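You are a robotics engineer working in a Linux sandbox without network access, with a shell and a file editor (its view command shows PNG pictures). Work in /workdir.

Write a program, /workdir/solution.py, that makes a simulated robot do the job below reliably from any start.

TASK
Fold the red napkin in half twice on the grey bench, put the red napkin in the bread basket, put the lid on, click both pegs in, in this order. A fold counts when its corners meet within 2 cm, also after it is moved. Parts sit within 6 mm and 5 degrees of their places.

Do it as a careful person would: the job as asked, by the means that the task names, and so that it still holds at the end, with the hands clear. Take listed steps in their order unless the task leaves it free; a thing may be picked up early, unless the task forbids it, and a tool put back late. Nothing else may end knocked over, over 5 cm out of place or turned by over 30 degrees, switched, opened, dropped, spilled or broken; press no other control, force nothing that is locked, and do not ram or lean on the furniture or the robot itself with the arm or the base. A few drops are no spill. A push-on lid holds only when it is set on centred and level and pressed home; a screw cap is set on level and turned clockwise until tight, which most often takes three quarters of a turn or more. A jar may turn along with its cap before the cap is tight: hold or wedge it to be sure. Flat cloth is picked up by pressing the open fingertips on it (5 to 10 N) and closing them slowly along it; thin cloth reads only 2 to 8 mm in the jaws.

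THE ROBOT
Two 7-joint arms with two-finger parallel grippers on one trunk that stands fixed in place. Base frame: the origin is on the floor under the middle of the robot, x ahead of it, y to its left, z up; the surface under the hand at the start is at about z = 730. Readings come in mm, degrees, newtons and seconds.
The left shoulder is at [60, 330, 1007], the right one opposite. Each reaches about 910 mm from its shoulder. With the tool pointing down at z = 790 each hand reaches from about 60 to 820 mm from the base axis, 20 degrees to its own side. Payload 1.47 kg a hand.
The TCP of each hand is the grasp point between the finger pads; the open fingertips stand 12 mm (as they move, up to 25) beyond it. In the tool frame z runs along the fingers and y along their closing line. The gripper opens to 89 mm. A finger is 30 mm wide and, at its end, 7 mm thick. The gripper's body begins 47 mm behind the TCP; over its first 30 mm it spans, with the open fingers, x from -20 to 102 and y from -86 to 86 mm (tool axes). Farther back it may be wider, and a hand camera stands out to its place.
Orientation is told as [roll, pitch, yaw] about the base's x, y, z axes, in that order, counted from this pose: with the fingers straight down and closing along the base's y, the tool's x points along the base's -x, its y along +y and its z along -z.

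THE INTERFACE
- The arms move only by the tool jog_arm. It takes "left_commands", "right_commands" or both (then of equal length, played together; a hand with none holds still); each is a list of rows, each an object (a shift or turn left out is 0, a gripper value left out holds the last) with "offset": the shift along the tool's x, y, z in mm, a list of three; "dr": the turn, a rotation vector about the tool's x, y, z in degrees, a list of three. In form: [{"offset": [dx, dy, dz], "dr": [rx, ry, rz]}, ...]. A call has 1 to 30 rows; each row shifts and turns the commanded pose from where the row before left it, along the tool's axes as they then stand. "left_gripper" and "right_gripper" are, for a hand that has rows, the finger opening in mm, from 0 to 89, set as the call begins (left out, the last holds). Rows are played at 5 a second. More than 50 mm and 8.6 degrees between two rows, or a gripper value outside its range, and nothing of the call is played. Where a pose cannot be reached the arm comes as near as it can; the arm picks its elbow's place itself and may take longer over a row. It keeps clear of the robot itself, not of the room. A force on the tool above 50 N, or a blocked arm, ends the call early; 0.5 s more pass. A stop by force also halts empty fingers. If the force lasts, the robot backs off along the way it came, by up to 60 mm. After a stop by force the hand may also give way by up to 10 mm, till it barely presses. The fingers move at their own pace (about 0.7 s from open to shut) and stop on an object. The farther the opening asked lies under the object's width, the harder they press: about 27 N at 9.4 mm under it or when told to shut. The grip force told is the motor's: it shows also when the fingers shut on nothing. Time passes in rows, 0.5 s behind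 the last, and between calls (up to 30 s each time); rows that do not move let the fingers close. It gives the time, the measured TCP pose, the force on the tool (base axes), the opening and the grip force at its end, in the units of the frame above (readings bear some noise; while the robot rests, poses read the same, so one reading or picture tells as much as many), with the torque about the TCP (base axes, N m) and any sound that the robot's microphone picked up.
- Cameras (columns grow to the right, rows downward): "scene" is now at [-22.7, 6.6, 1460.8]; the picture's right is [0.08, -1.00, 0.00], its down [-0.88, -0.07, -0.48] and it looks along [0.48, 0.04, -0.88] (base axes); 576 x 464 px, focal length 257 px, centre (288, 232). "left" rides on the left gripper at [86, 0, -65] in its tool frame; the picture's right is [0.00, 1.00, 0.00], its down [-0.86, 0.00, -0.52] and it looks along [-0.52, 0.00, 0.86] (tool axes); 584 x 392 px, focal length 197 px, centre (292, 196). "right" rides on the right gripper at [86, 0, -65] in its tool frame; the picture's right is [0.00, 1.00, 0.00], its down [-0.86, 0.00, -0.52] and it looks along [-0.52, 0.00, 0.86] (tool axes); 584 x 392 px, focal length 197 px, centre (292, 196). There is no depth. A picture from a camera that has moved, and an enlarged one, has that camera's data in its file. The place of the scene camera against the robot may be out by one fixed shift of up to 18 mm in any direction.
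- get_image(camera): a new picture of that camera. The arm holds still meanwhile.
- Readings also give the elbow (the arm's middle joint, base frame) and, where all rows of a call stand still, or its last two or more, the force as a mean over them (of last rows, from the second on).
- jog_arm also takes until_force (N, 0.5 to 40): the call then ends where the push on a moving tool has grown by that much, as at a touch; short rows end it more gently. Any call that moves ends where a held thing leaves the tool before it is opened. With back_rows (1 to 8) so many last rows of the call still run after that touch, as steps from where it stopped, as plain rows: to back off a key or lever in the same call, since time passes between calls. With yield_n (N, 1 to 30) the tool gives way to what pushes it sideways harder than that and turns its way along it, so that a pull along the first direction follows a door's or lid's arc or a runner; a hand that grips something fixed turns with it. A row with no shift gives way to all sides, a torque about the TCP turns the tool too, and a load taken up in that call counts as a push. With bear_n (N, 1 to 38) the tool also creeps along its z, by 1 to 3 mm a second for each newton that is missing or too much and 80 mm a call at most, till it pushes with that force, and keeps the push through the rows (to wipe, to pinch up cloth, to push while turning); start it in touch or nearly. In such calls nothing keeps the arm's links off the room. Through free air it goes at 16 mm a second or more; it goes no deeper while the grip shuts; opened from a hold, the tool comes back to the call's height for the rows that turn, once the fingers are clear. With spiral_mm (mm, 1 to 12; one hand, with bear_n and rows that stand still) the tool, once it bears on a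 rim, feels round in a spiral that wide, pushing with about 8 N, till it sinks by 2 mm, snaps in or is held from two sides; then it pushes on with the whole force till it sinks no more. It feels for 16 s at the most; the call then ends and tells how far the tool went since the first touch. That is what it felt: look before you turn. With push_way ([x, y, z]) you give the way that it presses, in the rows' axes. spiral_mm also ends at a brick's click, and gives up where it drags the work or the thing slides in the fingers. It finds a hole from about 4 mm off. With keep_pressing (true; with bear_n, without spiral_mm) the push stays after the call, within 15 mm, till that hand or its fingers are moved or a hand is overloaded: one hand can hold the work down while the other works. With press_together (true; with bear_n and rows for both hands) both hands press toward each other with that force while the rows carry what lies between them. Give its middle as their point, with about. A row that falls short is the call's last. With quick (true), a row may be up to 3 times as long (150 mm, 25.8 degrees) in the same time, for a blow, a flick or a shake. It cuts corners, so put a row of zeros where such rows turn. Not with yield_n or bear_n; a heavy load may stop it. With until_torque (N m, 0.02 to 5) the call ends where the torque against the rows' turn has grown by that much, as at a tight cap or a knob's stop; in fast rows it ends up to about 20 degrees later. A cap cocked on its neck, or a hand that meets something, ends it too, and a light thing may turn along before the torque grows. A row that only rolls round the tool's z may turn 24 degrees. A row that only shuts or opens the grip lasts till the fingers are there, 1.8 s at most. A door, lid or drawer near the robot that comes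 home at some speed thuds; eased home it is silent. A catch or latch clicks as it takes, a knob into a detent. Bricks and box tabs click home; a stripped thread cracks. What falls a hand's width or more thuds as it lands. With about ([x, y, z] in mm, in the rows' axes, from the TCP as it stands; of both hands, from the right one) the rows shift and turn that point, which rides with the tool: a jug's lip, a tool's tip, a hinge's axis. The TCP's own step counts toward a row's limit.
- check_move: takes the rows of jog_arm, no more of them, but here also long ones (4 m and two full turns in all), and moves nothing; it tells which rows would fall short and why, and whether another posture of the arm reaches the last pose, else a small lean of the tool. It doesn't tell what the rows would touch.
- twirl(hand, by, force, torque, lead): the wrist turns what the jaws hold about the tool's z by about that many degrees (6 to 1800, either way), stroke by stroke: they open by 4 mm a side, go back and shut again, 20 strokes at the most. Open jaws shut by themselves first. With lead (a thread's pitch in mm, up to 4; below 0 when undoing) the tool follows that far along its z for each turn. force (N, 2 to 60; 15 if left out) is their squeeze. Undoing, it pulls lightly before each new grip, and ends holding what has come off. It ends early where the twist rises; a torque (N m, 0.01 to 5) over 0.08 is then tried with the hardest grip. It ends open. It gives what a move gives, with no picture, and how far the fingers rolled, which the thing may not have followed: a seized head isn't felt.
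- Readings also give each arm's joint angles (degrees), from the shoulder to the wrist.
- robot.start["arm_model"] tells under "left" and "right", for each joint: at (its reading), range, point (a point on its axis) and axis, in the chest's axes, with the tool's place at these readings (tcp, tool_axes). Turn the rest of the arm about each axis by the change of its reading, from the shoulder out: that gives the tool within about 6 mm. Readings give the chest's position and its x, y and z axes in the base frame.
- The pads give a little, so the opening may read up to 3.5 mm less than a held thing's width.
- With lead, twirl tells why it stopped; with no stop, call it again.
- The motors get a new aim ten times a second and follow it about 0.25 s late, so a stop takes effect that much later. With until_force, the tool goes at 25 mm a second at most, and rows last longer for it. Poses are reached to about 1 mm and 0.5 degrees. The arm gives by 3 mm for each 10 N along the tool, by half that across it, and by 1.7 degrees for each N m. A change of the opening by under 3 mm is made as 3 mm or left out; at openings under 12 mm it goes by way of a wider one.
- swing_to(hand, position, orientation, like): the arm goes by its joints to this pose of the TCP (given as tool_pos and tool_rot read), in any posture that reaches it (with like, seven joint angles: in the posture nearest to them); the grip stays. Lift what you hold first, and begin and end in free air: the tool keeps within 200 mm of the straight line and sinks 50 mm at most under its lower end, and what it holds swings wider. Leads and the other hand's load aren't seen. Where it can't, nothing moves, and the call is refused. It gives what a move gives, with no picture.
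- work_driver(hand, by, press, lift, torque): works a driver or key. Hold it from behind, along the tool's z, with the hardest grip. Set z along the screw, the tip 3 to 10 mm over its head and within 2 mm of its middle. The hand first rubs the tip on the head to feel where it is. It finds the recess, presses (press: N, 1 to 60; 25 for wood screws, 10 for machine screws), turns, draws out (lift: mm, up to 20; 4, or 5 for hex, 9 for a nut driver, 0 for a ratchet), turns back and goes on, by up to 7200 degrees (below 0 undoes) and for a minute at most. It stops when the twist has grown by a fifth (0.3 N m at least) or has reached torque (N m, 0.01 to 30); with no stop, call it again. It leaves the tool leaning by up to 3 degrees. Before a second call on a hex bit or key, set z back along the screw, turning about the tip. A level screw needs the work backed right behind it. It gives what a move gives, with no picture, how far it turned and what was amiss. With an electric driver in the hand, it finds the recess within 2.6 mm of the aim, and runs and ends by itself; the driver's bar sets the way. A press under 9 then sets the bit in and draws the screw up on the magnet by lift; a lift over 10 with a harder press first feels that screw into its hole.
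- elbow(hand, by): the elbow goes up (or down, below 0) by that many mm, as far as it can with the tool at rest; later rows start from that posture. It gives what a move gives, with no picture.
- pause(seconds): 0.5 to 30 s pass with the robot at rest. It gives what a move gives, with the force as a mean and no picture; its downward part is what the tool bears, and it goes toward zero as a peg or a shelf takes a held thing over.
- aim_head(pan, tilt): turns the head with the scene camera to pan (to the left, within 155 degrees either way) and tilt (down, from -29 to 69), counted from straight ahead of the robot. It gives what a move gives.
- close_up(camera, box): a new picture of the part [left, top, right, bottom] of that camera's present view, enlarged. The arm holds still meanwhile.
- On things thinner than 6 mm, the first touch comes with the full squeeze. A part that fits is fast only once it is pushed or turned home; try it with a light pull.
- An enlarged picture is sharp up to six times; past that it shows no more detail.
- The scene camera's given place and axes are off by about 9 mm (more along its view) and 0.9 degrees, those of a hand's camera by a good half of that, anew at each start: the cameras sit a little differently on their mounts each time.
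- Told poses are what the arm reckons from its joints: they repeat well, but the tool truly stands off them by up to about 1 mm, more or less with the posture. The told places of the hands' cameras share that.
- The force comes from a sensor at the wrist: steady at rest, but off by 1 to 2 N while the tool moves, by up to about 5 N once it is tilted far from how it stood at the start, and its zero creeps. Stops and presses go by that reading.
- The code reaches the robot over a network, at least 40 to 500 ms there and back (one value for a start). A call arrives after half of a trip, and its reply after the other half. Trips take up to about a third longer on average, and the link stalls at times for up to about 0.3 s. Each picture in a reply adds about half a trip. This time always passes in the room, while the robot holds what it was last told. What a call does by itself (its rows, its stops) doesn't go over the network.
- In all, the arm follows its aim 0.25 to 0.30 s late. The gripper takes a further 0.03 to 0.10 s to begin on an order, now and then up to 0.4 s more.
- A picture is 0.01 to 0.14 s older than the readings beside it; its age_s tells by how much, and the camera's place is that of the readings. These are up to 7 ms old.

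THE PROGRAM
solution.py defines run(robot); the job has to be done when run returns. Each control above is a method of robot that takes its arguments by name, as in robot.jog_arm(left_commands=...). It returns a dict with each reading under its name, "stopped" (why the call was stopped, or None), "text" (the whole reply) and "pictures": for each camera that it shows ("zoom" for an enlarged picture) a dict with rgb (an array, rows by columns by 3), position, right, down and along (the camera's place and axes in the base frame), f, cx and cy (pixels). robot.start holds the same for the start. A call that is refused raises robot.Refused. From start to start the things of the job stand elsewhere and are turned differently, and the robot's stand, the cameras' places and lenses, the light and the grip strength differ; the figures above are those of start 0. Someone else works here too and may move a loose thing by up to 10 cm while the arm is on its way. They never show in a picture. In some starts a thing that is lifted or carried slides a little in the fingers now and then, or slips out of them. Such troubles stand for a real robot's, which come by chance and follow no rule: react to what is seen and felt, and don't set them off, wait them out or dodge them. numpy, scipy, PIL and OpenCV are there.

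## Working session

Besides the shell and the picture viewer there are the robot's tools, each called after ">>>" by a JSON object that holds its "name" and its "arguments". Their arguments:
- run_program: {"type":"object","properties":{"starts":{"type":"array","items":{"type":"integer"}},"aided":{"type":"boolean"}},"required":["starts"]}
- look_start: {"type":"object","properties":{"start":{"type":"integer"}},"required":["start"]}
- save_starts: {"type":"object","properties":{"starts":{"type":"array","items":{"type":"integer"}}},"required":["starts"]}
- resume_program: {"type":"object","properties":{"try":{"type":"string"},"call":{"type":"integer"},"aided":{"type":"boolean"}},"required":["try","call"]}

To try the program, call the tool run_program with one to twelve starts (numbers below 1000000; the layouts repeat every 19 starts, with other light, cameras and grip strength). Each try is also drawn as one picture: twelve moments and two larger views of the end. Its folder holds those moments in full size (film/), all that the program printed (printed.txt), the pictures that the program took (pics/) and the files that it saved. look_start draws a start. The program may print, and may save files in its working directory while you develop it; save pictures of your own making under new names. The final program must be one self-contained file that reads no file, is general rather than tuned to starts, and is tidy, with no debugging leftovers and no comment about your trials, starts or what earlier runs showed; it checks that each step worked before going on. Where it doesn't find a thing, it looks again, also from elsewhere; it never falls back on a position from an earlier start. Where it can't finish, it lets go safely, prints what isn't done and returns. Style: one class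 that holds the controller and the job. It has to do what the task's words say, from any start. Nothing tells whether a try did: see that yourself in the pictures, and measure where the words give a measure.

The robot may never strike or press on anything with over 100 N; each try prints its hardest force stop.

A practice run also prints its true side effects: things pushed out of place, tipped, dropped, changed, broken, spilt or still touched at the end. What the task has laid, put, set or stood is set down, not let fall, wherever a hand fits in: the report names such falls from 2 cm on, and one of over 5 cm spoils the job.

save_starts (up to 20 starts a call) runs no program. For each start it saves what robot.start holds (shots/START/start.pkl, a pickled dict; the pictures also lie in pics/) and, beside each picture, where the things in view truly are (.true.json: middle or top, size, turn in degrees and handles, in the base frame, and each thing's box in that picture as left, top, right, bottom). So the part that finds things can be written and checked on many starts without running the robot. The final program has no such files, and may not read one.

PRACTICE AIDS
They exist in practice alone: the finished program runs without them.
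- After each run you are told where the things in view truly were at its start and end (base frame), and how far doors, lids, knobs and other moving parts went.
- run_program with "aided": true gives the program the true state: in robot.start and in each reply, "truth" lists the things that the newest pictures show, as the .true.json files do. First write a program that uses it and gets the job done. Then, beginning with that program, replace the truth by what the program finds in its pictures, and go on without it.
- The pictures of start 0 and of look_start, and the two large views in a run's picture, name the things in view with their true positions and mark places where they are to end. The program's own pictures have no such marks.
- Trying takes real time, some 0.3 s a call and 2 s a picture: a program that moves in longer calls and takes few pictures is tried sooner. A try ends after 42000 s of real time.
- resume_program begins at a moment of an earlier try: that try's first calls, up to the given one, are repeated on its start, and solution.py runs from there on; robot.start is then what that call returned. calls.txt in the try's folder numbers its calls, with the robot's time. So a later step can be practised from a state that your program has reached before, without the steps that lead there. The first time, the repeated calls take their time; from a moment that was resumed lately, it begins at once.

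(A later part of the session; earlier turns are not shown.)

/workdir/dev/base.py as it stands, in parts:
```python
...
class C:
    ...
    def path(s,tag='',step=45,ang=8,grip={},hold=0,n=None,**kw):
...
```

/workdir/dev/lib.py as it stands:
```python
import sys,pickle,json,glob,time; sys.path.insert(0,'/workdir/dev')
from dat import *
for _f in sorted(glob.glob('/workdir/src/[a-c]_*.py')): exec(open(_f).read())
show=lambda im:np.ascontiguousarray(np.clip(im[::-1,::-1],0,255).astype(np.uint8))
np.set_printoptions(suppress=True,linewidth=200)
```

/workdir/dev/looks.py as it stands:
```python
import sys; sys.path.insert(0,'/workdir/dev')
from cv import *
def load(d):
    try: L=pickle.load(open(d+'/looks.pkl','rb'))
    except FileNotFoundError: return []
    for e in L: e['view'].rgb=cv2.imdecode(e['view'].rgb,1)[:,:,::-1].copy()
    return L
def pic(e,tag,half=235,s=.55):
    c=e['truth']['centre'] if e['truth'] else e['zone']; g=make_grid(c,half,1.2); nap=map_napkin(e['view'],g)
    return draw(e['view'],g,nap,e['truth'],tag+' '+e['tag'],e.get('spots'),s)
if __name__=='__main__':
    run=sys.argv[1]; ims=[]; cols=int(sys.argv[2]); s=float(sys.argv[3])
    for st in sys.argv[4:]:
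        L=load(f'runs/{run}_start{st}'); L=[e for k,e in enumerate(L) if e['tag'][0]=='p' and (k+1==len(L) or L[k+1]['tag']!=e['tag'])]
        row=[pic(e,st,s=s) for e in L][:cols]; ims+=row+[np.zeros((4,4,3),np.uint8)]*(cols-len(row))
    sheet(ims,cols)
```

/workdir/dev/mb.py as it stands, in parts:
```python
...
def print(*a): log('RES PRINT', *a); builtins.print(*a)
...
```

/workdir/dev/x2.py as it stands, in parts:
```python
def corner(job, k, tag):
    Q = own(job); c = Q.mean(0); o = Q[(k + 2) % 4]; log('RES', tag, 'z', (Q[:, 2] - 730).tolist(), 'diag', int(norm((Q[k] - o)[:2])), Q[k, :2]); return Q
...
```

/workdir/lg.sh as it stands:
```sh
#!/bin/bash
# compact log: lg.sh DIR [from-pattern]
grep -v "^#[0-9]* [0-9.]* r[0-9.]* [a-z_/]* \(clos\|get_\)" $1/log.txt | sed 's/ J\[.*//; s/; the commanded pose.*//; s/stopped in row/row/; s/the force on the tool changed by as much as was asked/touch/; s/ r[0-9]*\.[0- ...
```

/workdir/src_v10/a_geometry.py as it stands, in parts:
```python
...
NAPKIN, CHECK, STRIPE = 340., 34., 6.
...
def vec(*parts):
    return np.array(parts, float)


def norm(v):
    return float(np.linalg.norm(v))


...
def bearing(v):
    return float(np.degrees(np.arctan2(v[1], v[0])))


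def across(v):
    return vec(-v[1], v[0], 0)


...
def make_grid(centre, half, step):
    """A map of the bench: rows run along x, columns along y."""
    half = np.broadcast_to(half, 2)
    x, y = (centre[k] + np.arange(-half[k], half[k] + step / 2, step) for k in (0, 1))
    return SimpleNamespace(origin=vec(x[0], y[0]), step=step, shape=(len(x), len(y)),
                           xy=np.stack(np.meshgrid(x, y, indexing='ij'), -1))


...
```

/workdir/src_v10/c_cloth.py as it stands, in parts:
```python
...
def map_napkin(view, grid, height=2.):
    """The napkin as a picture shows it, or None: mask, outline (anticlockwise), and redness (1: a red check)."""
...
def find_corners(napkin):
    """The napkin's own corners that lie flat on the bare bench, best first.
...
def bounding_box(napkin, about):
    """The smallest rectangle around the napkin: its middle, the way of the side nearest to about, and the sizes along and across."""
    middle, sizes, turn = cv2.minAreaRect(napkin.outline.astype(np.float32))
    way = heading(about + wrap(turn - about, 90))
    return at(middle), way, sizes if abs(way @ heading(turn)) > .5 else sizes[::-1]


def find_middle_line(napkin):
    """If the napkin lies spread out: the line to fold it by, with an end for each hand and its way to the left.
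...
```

```bash
cd /workdir; head -20 dev/cv.py; cat > dev/t43.py <<'EOF'
import sys; sys.path.insert(0,'/workdir/dev')
from looks import *
def why(napkin):
    centre, ahead, _ = bounding_box(napkin, 0)
    quarter = lambda corner: (np.sign((corner.tip - centre) @ ahead), np.sign((corner.tip - centre) @ across(ahead)))
    corners = {quarter(corner): corner for corner in find_corners(napkin)[::-1] if corner.fit > .74}
    dist = max([abs(norm(a.tip - b.tip) - NAPKIN / 2 * norm(vec(*p) - q)) for p, a in corners.items() for q, b in corners.items()], default=0)
    return 'turn %3.0f n %d area %.3f dist %4.1f fits %s' % (bearing(ahead), len(corners), napkin.area / NAPKIN ** 2, dist, [int(100*c.fit) for c in find_corners(napkin)[:4]])
for d in sorted(glob.glob('runs/11[678]_*') + glob.glob('runs/129_*')):
    L = load(d); last = None
    for e in L:
        if e['tag'][0] != 'p' or not e['truth']: continue
        Q = np.array(e['truth']['own_corners']); D = [norm(Q[a] - Q[(a + 1) % 4]) - 340 for a in range(4)] + [norm(Q[0] - Q[2]) - 481, norm(Q[1] - Q[3]) - 481]
        if max(map(abs, D)) > 16 or (last is not None and abs(Q - last).max() < 1.5): continue
        last = Q
        nap = map_napkin(e['view'], make_grid(e['truth']['centre'], (290, 250), 1.2))
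        if nap is None: print(d, 'none'); continue
        print(d[5:], e['tag'], 'OK ' if find_middle_line(nap) else 'rej', np.round(D).astype(int).tolist(), 'z', (Q[:, 2] - 730).astype(int).tolist(), 'top', int(e['truth']['top_z'] - 730), why(nap), flush=True)
EOF
python3 dev/t43.py
```

```text
from lib import *
def draw(view,grid,nap,truth=None,tag='',spots=None,s=1):
    im=np.clip(top_view(view,grid,2)[0],0,255).astype(np.uint8); im=cv2.resize(show(im),None,fx=s*grid.step,fy=s*grid.step,interpolation=cv2.INTER_AREA)
    def P(p):
        q=(vec(*grid.shape)-1-cells(grid,p))*s*grid.step; return int(q[1]),int(q[0])
    T=lambda t,p,c:cv2.putText(im,t,p,0,.38,c,1,cv2.LINE_AA)
    if nap is not None:
        for c in find_corners(nap):
            if c.fit<.5: continue
            T(f'{c.fit*100:.0f}',P(c.tip+vec(6,-6,0)),(255,255,0) if c.fit>.72 else (0,0,0))
            if c.fit<.65: continue
            for j in (0,1):
                cv2.line(im,P(c.tip),P(c.tip+25*c.ways[j]),(255,255,255) if c.cream[j] else (0,0,255),1,cv2.LINE_AA)
                for k in follow_edge(nap,c,j): cv2.circle(im,P(k.point),2,(0,255,0) if k.flat>.65 else (255,255,0) if k.flat>.45 else (0,0,0),-1)
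    if truth:
        for k,p in enumerate(truth['own_corners']): q=lift_to(view,p,2); cv2.circle(im,P(q),4,(0,255,255),1); T(str(k),P(q+vec(-14,-4,0)),(0,255,255))
    for p in spots or []: cv2.line(im,P(p.tip+25*heading(p.yaw+90)),P(p.tip-25*heading(p.yaw+90)),(255,0,255),2)
    T(tag+(f" a{nap.area/340**2:.2f}" if nap is not None else ''),(2,11),(255,255,255))
    return im
116_start54 p2 rej [-8, -9, -2, 4, 1, -11] z [1, 3, 1, 2] top 18 turn  -1 n 3 area 1.002 dist  2.7 fits [96, 96, 74, 63]
116_start54 p2s OK  [3, -3, 4, 4, 4, 1] z [1, 4, 1, 2] top 7 turn  -0 n 4 area 1.022 dist  4.9 fits [96, 96, 95, 94]
116_start54 p3s OK  [0, 4, -2, 2, 0, 3] z [1, 1, 1, 2] top 8 turn  -0 n 4 area 1.022 dist  5.5 fits [97, 96, 94, 90]
116_start55 p1s OK  [-6, 3, 3, -2, 4, -5] z [1, 3, 1, 1] top 8 turn   2 n 4 area 1.008 dist  7.5 fits [97, 97, 95, 95]
116_start55 p6 OK  [-5, 1, 3, -5, -1, -4] z [11, 1, 1, 5] top 13 turn  -0 n 4 area 1.004 dist 10.9 fits [97, 97, 93, 79]
116_start55 p7 OK  [-11, 0, -8, 0, -6, -8] z [3, 18, 20, 1] top 20 turn  -0 n 4 area 1.018 dist  4.5 fits [95, 89, 87, 82]
116_start55 p8 OK  [-14, 4, 1, 0, -2, -5] z [5, 6, 1, 9] top 14 turn   2 n 4 area 1.015 dist 10.3 fits [95, 95, 92, 92]
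116_start56 p3 OK  [-3, -6, 2, -4, -2, -6] z [1, 2, 5, 1] top 12 turn  -0 n 4 area 1.005 dist  6.8 fits [95, 94, 89, 81]
116_start56 p5 OK  [-4, -3, 3, -3, -4, 0] z [7, 13, 9, 1] top 13 turn   2 n 4 area 1.019 dist  8.6 fits [96, 95, 94, 85]
116_start56 p7 OK  [-4, 5, -2, -1, 4, -6] z [1, 1, 1, 4] top 12 turn  -5 n 4 area 1.024 dist  4.8 fits [97, 96, 91, 81]
116_start56 p11 rej [-6, -8, -6, 5, -4, -6] z [3, 1, 15, 5] top 19 turn  -0 n 3 area 1.014 dist  4.5 fits [96, 94, 74, 66]
116_start56 p11s rej [-5, -4, -3, 5, 0, -5] z [2, 1, 12, 5] top 17 turn   1 n 3 area 1.022 dist  6.7 fits [97, 95, 88, 63]
116_start56 p11g OK  [5, -2, -5, 2, 0, 0] z [2, 1, 11, 5] top 11 turn   1 n 4 area 1.018 dist  6.2 fits [96, 95, 89, 88]
116_start58 p2 rej [4, -10, -10, -4, -9, -6] z [1, 2, 1, 1] top 18 turn   4 n 3 area 0.969 dist  3.5 fits [96, 95, 91, 53]
116_start58 p2s OK  [6, 1, 0, -1, 3, 1] z [1, 3, 1, 2] top 9 turn   1 n 4 area 1.001 dist  5.9 fits [96, 96, 93, 90]
116_start58 p5 OK  [-1, -2, -4, -1, 4, -10] z [1, 5, 1, 20] top 20 turn  -4 n 4 area 1.007 dist  3.6 fits [96, 96, 94, 93]
116_start59 p2 OK  [-15, 2, 0, 4, 1, -8] z [1, 1, 1, 1] top 16 turn   0 n 4 area 0.991 dist 10.5 fits [98, 95, 92, 79]
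116_start59 p4 OK  [-6, 2, 0, -4, -4, -2] z [1, 4, 7, 16] top 16 turn   0 n 4 area 1.012 dist  7.6 fits [97, 96, 96, 75]
116_start60 p5 OK  [-2, -7, -1, 6, 6, -9] z [9, 1, 4, 2] top 15 turn  -0 n 4 area 1.023 dist  9.5 fits [97, 96, 94, 91]
116_start60 p7 OK  [-6, -4, -6, 2, -8, -2] z [3, 1, 4, 8] top 15 turn   0 n 4 area 1.009 dist  4.7 fits [97, 96, 95, 88]
116_start61 p3s OK  [-2, 4, 1, 5, 3, 2] z [1, 1, 5, 1] top 10 turn  -0 n 4 area 1.017 dist  2.0 fits [97, 97, 95, 83]
116_start62 p2s OK  [4, -4, 2, 2, 3, -1] z [1, 1, 1, 2] top 11 turn   0 n 4 area 1.013 dist  4.8 fits [95, 93, 91, 88]
116_start62 p5 OK  [-10, -5, 5, -9, -9, -5] z [18, 2, 1, 1] top 18 turn   5 n 4 area 0.995 dist  8.2 fits [96, 95, 82, 76]
116_start62 p8g OK  [0, -2, -11, 2, 3, -11] z [1, 11, 10, 17] top 17 turn  -0 n 4 area 1.019 dist  6.0 fits [97, 96, 95, 94]
116_start63 p6 OK  [-2, -4, 2, -5, 1, -8] z [1, 1, 5, 1] top 14 turn   0 n 4 area 1.022 dist  7.1 fits [98, 93, 85, 82]
116_start63 p7 OK  [-2, -4, 5, 3, 6, -6] z [1, 19, 1, 3] top 19 turn  -1 n 4 area 1.034 dist  6.7 fits [96, 96, 96, 93]
116_start63 p9 rej [-7, -9, -7, 2, -2, -14] z [6, 9, 1, 1] top 16 turn  -0 n 2 area 1.008 dist  0.5 fits [96, 90, 68, 60]
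116_start63 p9s rej [-6, -4, 1, 1, 5, -11] z [5, 13, 1, 1] top 13 turn  -1 n 3 area 1.026 dist  4.3 fits [96, 95, 91, 71]
116_start63 p9g OK  [-2, -3, -1, 0, 3, -7] z [6, 13, 1, 1] top 13 turn  -0 n 4 area 1.026 dist  6.1 fits [96, 94, 91, 88]
116_start64 p2 OK  [-4, -4, -2, 1, 1, -8] z [3, 13, 1, 1] top 13 turn  -0 n 4 area 1.006 dist  7.8 fits [98, 97, 87, 87]
116_start64 p3 OK  [2, 1, -3, 1, 5, -4] z [11, 1, 6, 16] top 16 turn   3 n 4 area 1.023 dist  6.4 fits [97, 97, 96, 96]
116_start64 p6s OK  [3, -4, -10, -3, 3, -14] z [5, 9, 2, 13] top 13 turn   0 n 4 area 1.016 dist  6.4 fits [97, 96, 90, 79]
116_start64 p7 OK  [5, 0, -6, 5, 6, -3] z [1, 10, 17, 1] top 18 turn  -1 n 4 area 1.027 dist  9.7 fits [97, 96, 88, 85]
116_start65 p1 OK  [-1, -1, -7, -3, -4, -5] z [1, 1, 11, 2] top 22 turn   0 n 4 area 0.998 dist 10.9 fits [97, 97, 96, 83]
116_start65 p5 rej [-12, 0, -1, -14, -6, -13] z [1, 1, 1, 8] top 17 turn   1 n 4 area 0.982 dist 15.2 fits [95, 95, 91, 77]
116_start65 p6s OK  [-1, 3, -9, 2, -1, -2] z [1, 1, 1, 1] top 10 turn   0 n 4 area 1.017 dist  7.7 fits [98, 97, 86, 81]
116_start66 p1s OK  [-7, 0, -3, 6, 5, -7] z [1, 1, 12, 1] top 16 turn  -2 n 4 area 0.997 dist  6.5 fits [97, 96, 95, 90]
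116_start66 p1s OK  [-3, 1, -2, 0, 6, -8] z [1, 6, 2, 1] top 8 turn   2 n 4 area 1.018 dist  8.6 fits [97, 97, 94, 91]
117_start39 p3 OK  [-2, -1, -6, -3, -1, -7] z [1, 5, 2, 1] top 9 turn  -3 n 4 area 1.013 dist  4.9 fits [97, 95, 93, 91]
117_start40 p2s OK  [1, 2, -2, 0, 5, -4] z [1, 2, 1, 1] top 10 turn  -0 n 4 area 1.013 dist  3.8 fits [97, 97, 96, 94]
117_start41 p4s OK  [-10, -7, 2, 4, 5, -13] z [1, 10, 1, 1] top 10 turn   1 n 4 area 1.018 dist  6.7 fits [96, 96, 95, 91]
117_start41 p4i OK  [-5, -9, 4, 2, 5, -11] z [1, 10, 1, 1] top 10 turn   1 n 4 area 1.022 dist  6.9 fits [96, 96, 95, 93]
117_start42 p4 rej [-5, 4, -9, -10, -1, -14] z [10, 4, 7, 1] top 15 turn  -1 n 3 area 0.982 dist 10.9 fits [94, 93, 91, 70]
117_start43 p2 rej [-5, -4, -2, 0, -2, -6] z [6, 1, 6, 1] top 17 turn   0 n 2 area 0.965 dist  0.2 fits [94, 93, 65, 59]
117_start43 p2s OK  [1, -1, 1, 0, 3, -2] z [4, 1, 1, 1] top 9 turn  -0 n 4 area 1.002 dist  4.3 fits [97, 94, 93, 87]
117_start44 p3s OK  [-1, -12, 5, 1, 5, -10] z [1, 14, 1, 1] top 15 turn  -2 n 4 area 1.007 dist  8.4 fits [97, 97, 95, 93]
117_start44 p3i OK  [2, 2, 4, 1, 4, 2] z [1, 8, 1, 1] top 13 turn  -2 n 4 area 1.016 dist  4.2 fits [98, 97, 96, 94]
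117_start45 p2 OK  [-8, 1, -5, -1, -10, 1] z [1, 1, 3, 9] top 14 turn   2 n 4 area 1.007 dist  4.2 fits [95, 95, 94, 84]
117_start45 p2i OK  [-4, 1, -2, 6, -5, 5] z [1, 1, 3, 3] top 10 turn   2 n 4 area 1.015 dist  6.1 fits [96, 96, 95, 94]
117_start47 p2 OK  [-4, 1, 5, -7, 1, -4] z [1, 1, 4, 1] top 12 turn   0 n 4 area 1.009 dist  5.1 fits [99, 96, 96, 80]
117_start47 p1s OK  [5, 4, -4, 4, 8, -2] z [1, 1, 2, 1] top 7 turn  -1 n 4 area 1.014 dist  7.5 fits [97, 97, 97, 95]
117_start48 p2s OK  [-2, 0, 0, 3, 4, -4] z [1, 1, 1, 1] top 10 turn   1 n 4 area 1.019 dist  5.6 fits [97, 97, 95, 89]
117_start51 p2 rej [-5, -8, -5, 5, 1, -10] z [7, 14, 1, 1] top 19 turn  -1 n 3 area 1.010 dist  8.2 fits [96, 96, 84, 71]
117_start51 p2s OK  [-2, -3, 2, 4, 6, -5] z [7, 16, 1, 1] top 16 turn  -0 n 4 area 1.025 dist  5.7 fits [96, 96, 93, 88]
117_start51 p2i OK  [3, 6, 0, 6, 6, 5] z [7, 13, 1, 1] top 13 turn  -0 n 4 area 1.034 dist  7.2 fits [96, 96, 95, 88]
118_start67 p1s OK  [-11, 6, -3, 3, 5, -9] z [2, 2, 1, 1] top 10 turn  -2 n 4 area 0.996 dist 12.0 fits [96, 96, 95, 95]
118_start67 p2 rej [-3, 0, 1, -8, -1, -6] z [4, 1, 1, 1] top 16 turn   1 n 3 area 1.006 dist  4.3 fits [96, 96, 91, 69]
118_start67 p2s OK  [0, 4, -1, 5, 8, -2] z [1, 1, 1, 1] top 5 turn   0 n 4 area 1.019 dist  5.3 fits [97, 96, 96, 95]
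118_start68 p4s OK  [-6, 5, -5, -6, 5, -16] z [1, 17, 1, 19] top 19 turn  -1 n 4 area 1.005 dist  5.0 fits [97, 96, 94, 93]
118_start69 p2 OK  [-1, -2, -3, -11, 1, -14] z [4, 1, 1, 19] top 19 turn   1 n 4 area 1.002 dist 10.1 fits [95, 93, 88, 74]
118_start69 p3 OK  [5, 2, -5, 0, 7, -6] z [6, 6, 3, 1] top 15 turn  -0 n 4 area 1.031 dist  4.2 fits [96, 96, 92, 84]
118_start71 p2s OK  [-3, 2, 3, 6, 7, -2] z [4, 2, 1, 2] top 10 turn  -1 n 4 area 1.019 dist  5.7 fits [97, 97, 95, 87]
118_start72 p3 rej [-4, -1, 3, -12, -7, -4] z [1, 1, 1, 1] top 17 turn  -0 n 3 area 0.996 dist  3.1 fits [98, 96, 83, 63]
118_start72 p3s OK  [3, 4, 2, 1, 6, 1] z [1, 1, 1, 1] top 9 turn  -0 n 4 area 1.018 dist  5.4 fits [97, 96, 95, 92]
118_start73 p2 rej [-5, -5, -6, 3, -2, -7] z [3, 4, 1, 3] top 14 turn  -1 n 3 area 1.011 dist  4.7 fits [96, 96, 89, 69]
118_start73 p2s OK  [-1, -4, 2, 4, 4, -4] z [3, 5, 1, 2] top 10 turn  -0 n 4 area 1.022 dist  6.8 fits [96, 95, 94, 92]
118_start74 p1s OK  [-8, 3, 1, 3, 3, -5] z [1, 10, 1, 1] top 10 turn   1 n 4 area 1.010 dist  7.1 fits [98, 97, 96, 95]
118_start74 p2 OK  [-3, 5, 4, -6, 4, -4] z [16, 1, 1, 12] top 16 turn   4 n 4 area 1.018 dist  6.4 fits [97, 96, 96, 94]
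118_start74 p3 rej [5, 5, -9, -7, 5, -10] z [1, 1, 1, 1] top 14 turn  -0 n 3 area 1.008 dist  6.7 fits [97, 97, 97, 62]
118_start74 p3s OK  [6, 4, -3, 5, 9, -1] z [1, 1, 1, 1] top 8 turn   1 n 4 area 1.027 dist  7.0 fits [97, 97, 96, 87]
118_start75 p2 rej [1, -11, 0, -2, -4, -4] z [1, 1, 3, 1] top 16 turn   1 n 3 area 0.981 dist  1.6 fits [96, 96, 86, 55]
118_start75 p2s OK  [2, 0, 2, 4, 3, 2] z [1, 1, 1, 1] top 7 turn   0 n 4 area 1.013 dist  6.3 fits [97, 97, 96, 92]
118_start77 p2 OK  [-2, -3, -1, -9, -4, -6] z [1, 6, 1, 15] top 15 turn   0 n 4 area 1.006 dist  4.6 fits [97, 97, 89, 88]
118_start77 p4 OK  [-1, -7, -1, -12, -9, -6] z [1, 1, 5, 17] top 17 turn  -0 n 4 area 1.016 dist  6.3 fits [95, 94, 89, 83]
118_start78 p2 OK  [-3, 4, 0, -10, 1, -8] z [1, 2, 1, 18] top 18 turn  -0 n 4 area 1.017 dist  4.1 fits [98, 97, 92, 90]
118_start78 p3 OK  [1, 4, 3, -6, 6, -5] z [6, 1, 1, 5] top 15 turn  -0 n 4 area 1.031 dist  7.6 fits [98, 96, 96, 95]
118_start79 p3s OK  [-11, -7, -1, -1, -1, -14] z [1, 12, 1, 6] top 12 turn  -0 n 4 area 1.009 dist  3.7 fits [96, 95, 94, 83]
129_start81 p2 rej [-6, -6, -16, 1, -14, -5] z [6, 2, 1, 1] top 13 turn   0 n 2 area 1.002 dist  1.1 fits [97, 96, 69, 59]
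129_start81 p2s OK  [-1, -4, -4, 3, -3, -2] z [4, 1, 1, 2] top 10 turn  -0 n 4 area 1.018 dist  4.5 fits [97, 95, 91, 83]
129_start82 p3s OK  [-4, -13, 3, 4, 0, -8] z [1, 23, 1, 1] top 23 turn  -0 n 4 area 1.013 dist  3.5 fits [97, 93, 93, 92]
129_start82 p5 rej [-3, -9, 1, 3, 4, -11] z [1, 1, 1, 7] top 15 turn   1 n 3 area 1.017 dist  6.7 fits [97, 95, 77]
129_start82 p5s rej [-1, -5, 4, 5, 8, -6] z [1, 1, 1, 7] top 12 turn  -0 n 3 area 1.023 dist  8.4 fits [97, 95, 95]
129_start82 p6 rej [-12, -10, 6, -3, 1, -15] z [1, 1, 1, 8] top 13 turn  -0 n 3 area 1.008 dist  6.6 fits [96, 96, 78, 70]
129_start83 p2 OK  [-8, 0, 1, -6, -4, -5] z [1, 10, 1, 1] top 12 turn   2 n 4 area 1.001 dist  4.9 fits [98, 97, 86, 81]
129_start84 p5 rej [4, -11, -12, 0, -2, -11] z [7, 9, 13, 13] top 16 turn   0 n 3 area 1.011 dist  5.7 fits [95, 94, 93, 66]
129_start85 p2 OK  [-5, 3, -1, -12, -1, -10] z [1, 1, 1, 1] top 11 turn   1 n 4 area 1.008 dist  7.3 fits [97, 96, 90, 84]
129_start86 p2s OK  [1, 0, -5, 3, -1, 0] z [1, 3, 1, 1] top 9 turn   0 n 4 area 1.024 dist  5.4 fits [96, 95, 95, 86]
129_start87 p5 rej [0, -10, -12, -6, -13, -7] z [3, 1, 2, 1] top 15 turn   2 n 3 area 1.002 dist  3.8 fits [96, 95, 91, 72]
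129_start87 p5s OK  [2, -6, -1, -4, -3, -4] z [3, 1, 1, 1] top 9 turn   0 n 4 area 1.017 dist  4.8 fits [96, 96, 92, 83]
129_start88 p5s OK  [-2, -2, -14, 2, -4, -8] z [1, 1, 11, 1] top 11 turn  -0 n 4 area 1.003 dist 11.3 fits [97, 96, 93, 80]
129_start89 p2 OK  [-5, -7, 2, 5, -3, 0] z [1, 1, 1, 1] top 13 turn  -2 n 4 area 1.004 dist  3.9 fits [97, 96, 84, 75]
129_start90 p2 OK  [-4, -4, -3, 6, 1, -4] z [1, 2, 1, 4] top 11 turn  -2 n 4 area 1.006 dist  7.1 fits [96, 96, 88, 76]
```

```bash
cd /workdir; python3 -c "
import json
j=json.load(open('shots/8/pics/000_scene.true.json'))
for t in (j if isinstance(j,list) else j.get('things')): print({k:v for k,v in t.items() if k not in ('box',)})
" | cut -c1-600; ls runs/129_start85/film runs/129_start85/pics | head -30; grep -n "" runs/129_start85/calls.txt | sed -n '228,232p'
```

```text
{'name': 'red napkin', 'centre': [694.0, -37.0, 753.0], 'corners': [[568.0, -57.0, 731.0], [712.0, -175.0, 731.0], [778.0, 8.0, 731.0], [622.0, 50.0, 731.0]], 'top_z': 805.0, 'own_corners': [[778.0, 8.0, 731.0], [728.0, -110.0, 731.0], [712.0, -175.0, 731.0], [622.0, 50.0, 731.0]], 'lies_open': 0.3}
{'name': 'grey bench', 'top': [725.0, -60.0, 730.0], 'size': [1380.0, 580.0], 'yaw': -90.0}
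{'name': 'bread basket', 'top': [651.0, -429.0, 734.0], 'size': [220.0, 220.0], 'yaw': -115.0}
{'name': 'bread basket', 'centre': [651.0, -429.0, 757.0], 'size': [244.0, 314.0, 54.0], 'yaw': -115.0, 'tilt': 0, 'foot_top_z': [730.0, 784.0]}
{'name': 'woven basket lid', 'centre': [683.0, 369.0, 757.0], 'size': [257.0, 318.0, 54.0], 'yaw': 31.0, 'tilt': 0, 'foot_top_z': [730.0, 784.0]}
{'name': 'red lid peg', 'centre': [723.0, 25.0, 740.0], 'size': [21.0, 21.0, 46.0], 'yaw': -171.0, 'tilt': 90, 'foot_top_z': [728.0, 752.0]}
{'name': 'red lid peg', 'centre': [647.0, 99.0, 740.0], 'size': [21.0, 21.0, 46.0], 'yaw': 36.0, 'tilt': 90, 'foot_top_z': [730.0, 751.0]}
runs/129_start85/film:
00_0s.png
01_40s.png
02_85s.png
03_111s.png
04_173s.png
05_217s.png
06_270s.png
07_364s.png
08_503s.png
09_595s.png
10_701s.png
11_815s.png

runs/129_start85/pics:
000_left.json
000_left.png
000_right.json
000_right.png
000_scene.json
000_scene.png
001_left.json
001_left.png
002_right.json
002_right.png
003_zoom.json
003_zoom.png
004_zoom.json
004_zoom.png
012_left.json
228:228 413.1 s jog_arm
229:229 413.9 s jog_arm
230:230 415.3 s jog_arm
231:231 416.4 s jog_arm
232:232 417.9 s jog_arm
```

View /workdir/runs/129_start85/film.png

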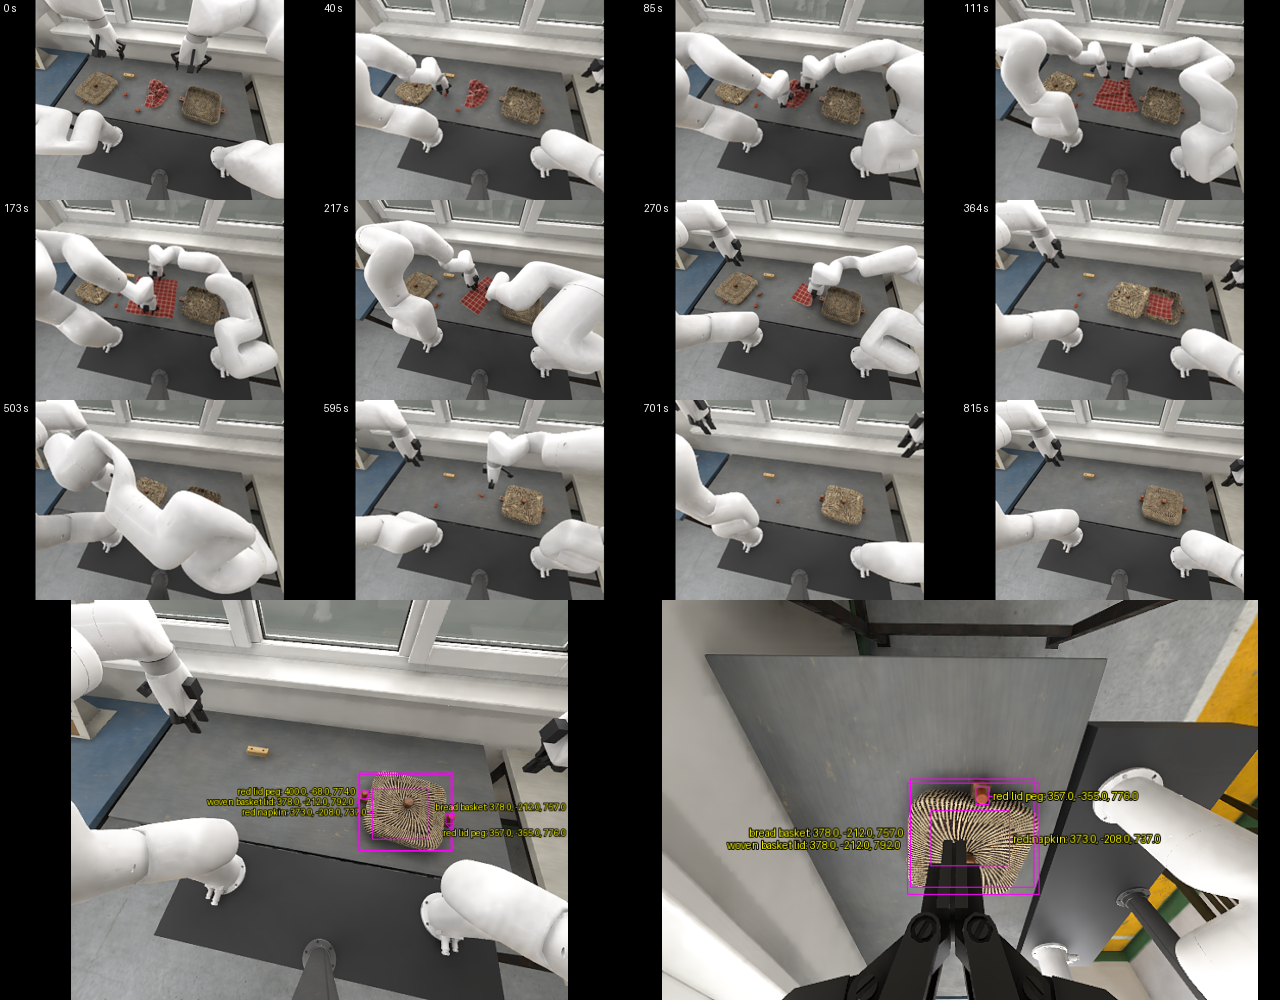

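```bash
cd /workdir; ./lg.sh runs/129_start89 260 | grep -A14 "press_peg/hold" | cut -c1-230; ./lg.sh runs/129_start90 260 | grep -B8 -A2 "does not enter" | cut -c1-250;  ./lg.sh runs/129_start85 260 | sed 's/F\[[^]]*\]//g' | awk '/#285/{c=1} c' | head -24 | cut -c1-200
```

```text
#256 528.4 click_peg/press_peg/hold right=1 rightG=0.0 r [ 259.4 -275.3 827.3] y-175 l[-18. -5.] F[-1.0, 0.5, 0.2] o0.0/22
#257 529.9 click_peg/press_peg/travel right=4 r [ 263.3 -275.1 819.9] y-175 l[-18. -5.] F[-0.9, 0.4, 0.2] o0.0/23
#258 532.3 click_peg/press_peg right=10 until_force=2 r [ 263.2 -275.7 801.1] y-175 l[-17. -5.] F[-1.1, 0.1, 1.3] o0.0/23 > row 9 (right hand): touch
#259 533.4 click_peg/press_peg right=2 r [ 262.5 -275.5 846.9] y-175 l[-17. -4.] F[-0.8, 0.4, 0.3] o0.0/23
#260 535.7 click_peg/pull_peg/travel right=6 rightG=50.0 r [ 260.2 -275.3 817.1] y-175 l[-18. -5.] F[-0.9, 0.6, 0.2] o49.7/0
#261 537.8 click_peg/pull_peg right=7 until_force=6 r [ 259.6 -275.3 785.4] y-175 l[-19. -5.] F[-1.1, 0.6, 0.4] o49.7/0
#262 539.1 click_peg/pull_peg/hold right=1 rightG=0.0 r [ 259.5 -275.4 785.4] y-175 l[-19. -5.] F[-1.2, 0.2, 0.3] o20.8/28
#263 541.2 click_peg/pull_peg right=7 r [ 259.2 -274.8 807.5] y-175 l[-19. -5.] F[-0.4, 0.6, -2.2] o20.8/27
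#264 542.9 click_peg/pull_peg right=5 r [ 259.5 -274.8 786.6] y-175 l[-19. -5.] F[-2.6, 0.3, 2.0] o20.8/28
#265 544.2 click_peg/pull_peg/let_go/hold right=1 rightG=50.0 r [ 259.6 -275.1 785.3] y-175 l[-19. -5.] F[-1.0, 0.4, 0.4] o49.7/0
#266 545.5 click_peg/pull_peg/let_go right=3 r [ 260.2 -275.3 824. ] y-175 l[-18. -5.] F[-0.9, 0.5, 0.0] o49.7/0
MARK part266 call 266 t 545.5
RES part True min 48
#267 548.4 fetch_peg/examine/look/travel left=11 leftG=40.0 l [390.1 214. 851. ] y-90 F[-0.1, 0.0, -0.2] o39.7/0
#269 551.4 stand_peg/fetch_peg/take_peg/travel left=9 leftG=26.0 l [404.5 315.4 759.9] y-135 F[0.1, 0.1, -0.1] o25.7/0
--
#287 587.9 click_peg/press_peg/hold right=1 rightG=0.0 r [ 553.6 -253.8 822.7] y-176 F[-0.7, 0.7, 0.3] o0.0/23
#288 589.4 click_peg/press_peg/travel right=4 r [ 552.1 -254.5 814.7] y-176 F[-0.6, 0.5, 0.5] o0.0/23
#289 591.3 click_peg/press_peg right=8 until_force=2 r [ 551.5 -253.8 803.3] y-177 F[-0.7, 0.7, 0.8] o0.0/22 > row 6 (right hand): touch
#290 592.4 click_peg/press_peg right=2 r [ 550.4 -253.7 803.1] y-177 F[-0.2, 0.6, 3.4] o0.0/23
#291 593.7 click_peg/press_peg right=3 r [ 551.1 -253.8 812.9] y-177 F[-0.7, 0.7, 0.5] o0.0/23
#292 595.5 click_peg/press_peg right=7 until_force=2 r [ 551.8 -253.8 801.5] y-176 F[-0.1, 0.6, 1.1] o0.0/22 > row 6 (right hand): touch
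#293 596.6 click_peg/press_peg right=2 r [ 550.9 -253.8 801.5] y-176 F[1.2, 0.7, 3.3] o0.0/22
#294 598.0 click_peg/press_peg right=3 r [ 551.3 -253.7 810.8] y-176 F[-0.7, 0.8, 0.5] o0.0/23 > heard: snap
#295 600.1 click_peg/press_peg right=7 until_force=2 r [ 552. -254.4 796.7] y-176 F[-0.5, 0.7, 1.0] o0.0/22 > row 7 (right hand): touch
#296 601.2 click_peg/press_peg right=2 r [ 550.5 -253.6 846.5] y-176 F[-0.7, 0.6, 0.3] o0.0/22
MARK part296 call 296 t 601.2
RES part True min 51
#297 604.8 rest/travel right=14 r [ 399.5 -440. 1009.4] y90 F[-0.8, 0.8, 0.2] o0.0/23
RES PRINT The job is done.
#206 400.5 click_peg/stand_peg/hand_over left=5 l [472.3 82.6 848.2] y-90 l[ -0. -45.] F[0.5, 0.7, 0.2] o39.3/0
#207 403.4 look/make_room/rest/travel left=11 l [ 398.5 439.5 1011.1] y-90 F[0.3, 0.4, -0.2] o39.3/0
#208 407.0 click_peg/stand_peg/look/travel right=15 r [ 307.1 -190.5 873.6] y102 F[-0.2, -0.3, 0.3] o20.4/28
#210 413.1 click_peg/stand_peg/look/travel right=27 r [ 342.7 -358.8 873.4] y-78 F[-0.2, -0.1, -0.2] o20.4/27
#212 418.8 click_peg/stand_peg/travel right=25 r [ 321.1 -271.4 813.3] y107 l[-7. -1.] F[-0.2, -0.3, -0.1] o20.4/28
#213 420.4 click_peg/stand_peg right=8 until_force=10 r [ 320.9 -271.7 804. ] y107 l[-7. -2.] F[0.2, -0.5, -0.1] o20.8/28 > row 5 (right hand): touch
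#214 431.2 click_peg/stand_peg/hold right=3 bear_n=10 spiral_mm=4 r [ 321.7 -269.4 795.7] y106 l[-7. -2.] F[0.4, -0.3, 0.6][0.05, 0.0, -0.02] o20.8/28 > the right tool went since the first touch: [0.7, 2.4, -8.2] > row 3 (right hand): it sank and bea
#215 432.4 click_peg/stand_peg right=3 r [ 321.3 -269.4 826.1] y106 l[-7. -2.] F[-0.1, -0.2, -0.3] o20.8/28
RES PRINT Trying again: the peg does not enter its hole
#216 435.8 recover/put_back/travel right=14 r [474.5 -19.2 777.7] y-180 l[-0. 39.] F[-0.2, -0.3, 0.0] o20.8/28
#217 437.4 recover/put_back right=5 until_force=4 r [472.1 -20.6 755.3] y-180 l[-0. 39.] F[-0.4, -0.1, 0.9] o20.8/28
#285 502.8 recover/put_back/hold left=1 right=1 leftG=89.0 rightG=67.6 l [ 400.6 440.4 1010.8] y-90  o88.8/0 r [ 246.4 229.8 1021.7] y90 l[ 16. -13.]  o67.6/0
#286 504.0 recover/put_back left=3 right=3 l [ 401.6 440.7 1070. ] y-90  o88.3/0 r [ 239.8 210.1 1081.2] y90 l[ 16. -13.]  o67.6/0
#287 508.1 recover/rest/travel left=17 right=17 l [ 399.4 439.7 1010.4] y-90  o88.8/0 r [ 398. -441.5 1009.1] y90  o67.6/0
#288 510.5 recover/survey/travel left=9 right=9 l [ 480.7 579.5 1130.1] y-90  o88.8/0 r [ 479.6 -358.6 1131. ] y90  o67.6/0
#291 514.1 recover/survey/travel left=14 l [ 479.9 169. 1130.3] y-90  o88.8/0
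#293 516.8 look/make_room/rest/travel left=9 l [ 398.3 440.8 1009.7] y-90  o88.8/0
#294 519.5 note_weaves/locate/look/travel right=10 r [ 376.7 -146.7 1047.2] y90 l[ 0. -13.]  o67.6/0
#296 522.1 look/make_room/rest/travel right=9 r [ 399.3 -440.4 1009.4] y90  o67.6/0
#297 524.9 note_weaves/locate/look/travel left=11 l [ 414.4 133.6 1018.4] y-90 l[ 0. 13.]  o88.8/0
#299 528.2 look/make_room/rest/travel left=9 l [ 400.3 440.8 1011.4] y-90  o88.8/0
#300 531.1 put_lid/locate/look/travel right=11 r [ 380.3 -146.3 1046.7] y90 l[ -0. -13.]  o67.6/0
#302 534.1 measure_lid/locate/look/travel right=14 r [ 243.2 238. 1023. ] y90 l[ 16. -13.]  o67.6/0 > right hand out of reach, approached as far as the arm can: row 11 (row 11: the arm would meet the 
#304 537.7 put_lid/carry_lid/travel right=13 rightG=50.0 r [411.7 193.8 839.1] y163  o49.6/0
#306 538.9 put_lid/carry_lid/take_knob right=2 rightG=50.0 r [410.8 195.2 786.5] y163  o49.6/0
#307 540.4 put_lid/carry_lid/take_knob right=4 until_force=8 r [411.6 194.3 763.4] y163  o49.6/0
#308 541.4 put_lid/carry_lid/take_knob/hold right=1 rightG=0.0 r [411.5 194.2 763.4] y163  o31.9/27
#309 542.8 put_lid/carry_lid right=4 r [411. 194.1 837.9] y163  o31.9/27
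#310 546.2 put_lid/carry_lid right=14 r [ 381.5 -211.1 839.8] y172 l[1. 0.]  o31.9/26
#311 547.4 put_lid/carry_lid/travel right=3 r [ 380.5 -210. 823.3] y172 l[-0. 1.]  o31.9/27
#312 549.8 put_lid/carry_lid right=8 until_force=4 r [ 381.5 -210.3 799. ] y172  o31.9/27 > row 8 (right hand): touch
#313 550.8 put_lid/carry_lid/let_go/hold right=1 rightG=50.0 r [ 380.4 -210.5 799. ] y172  o49.6/0
#314 552.2 put_lid/carry_lid/let_go right=4 r [ 380.3 -210.8 859.5] y172  o49.6/0
#315 555.8 measure_lid/locate/look/travel right=15 r [ 380.6 -146.4 1051.2] y90 l[ -0. -13.]  o49.6/0
MARK part316 call 316 t 555.8
```

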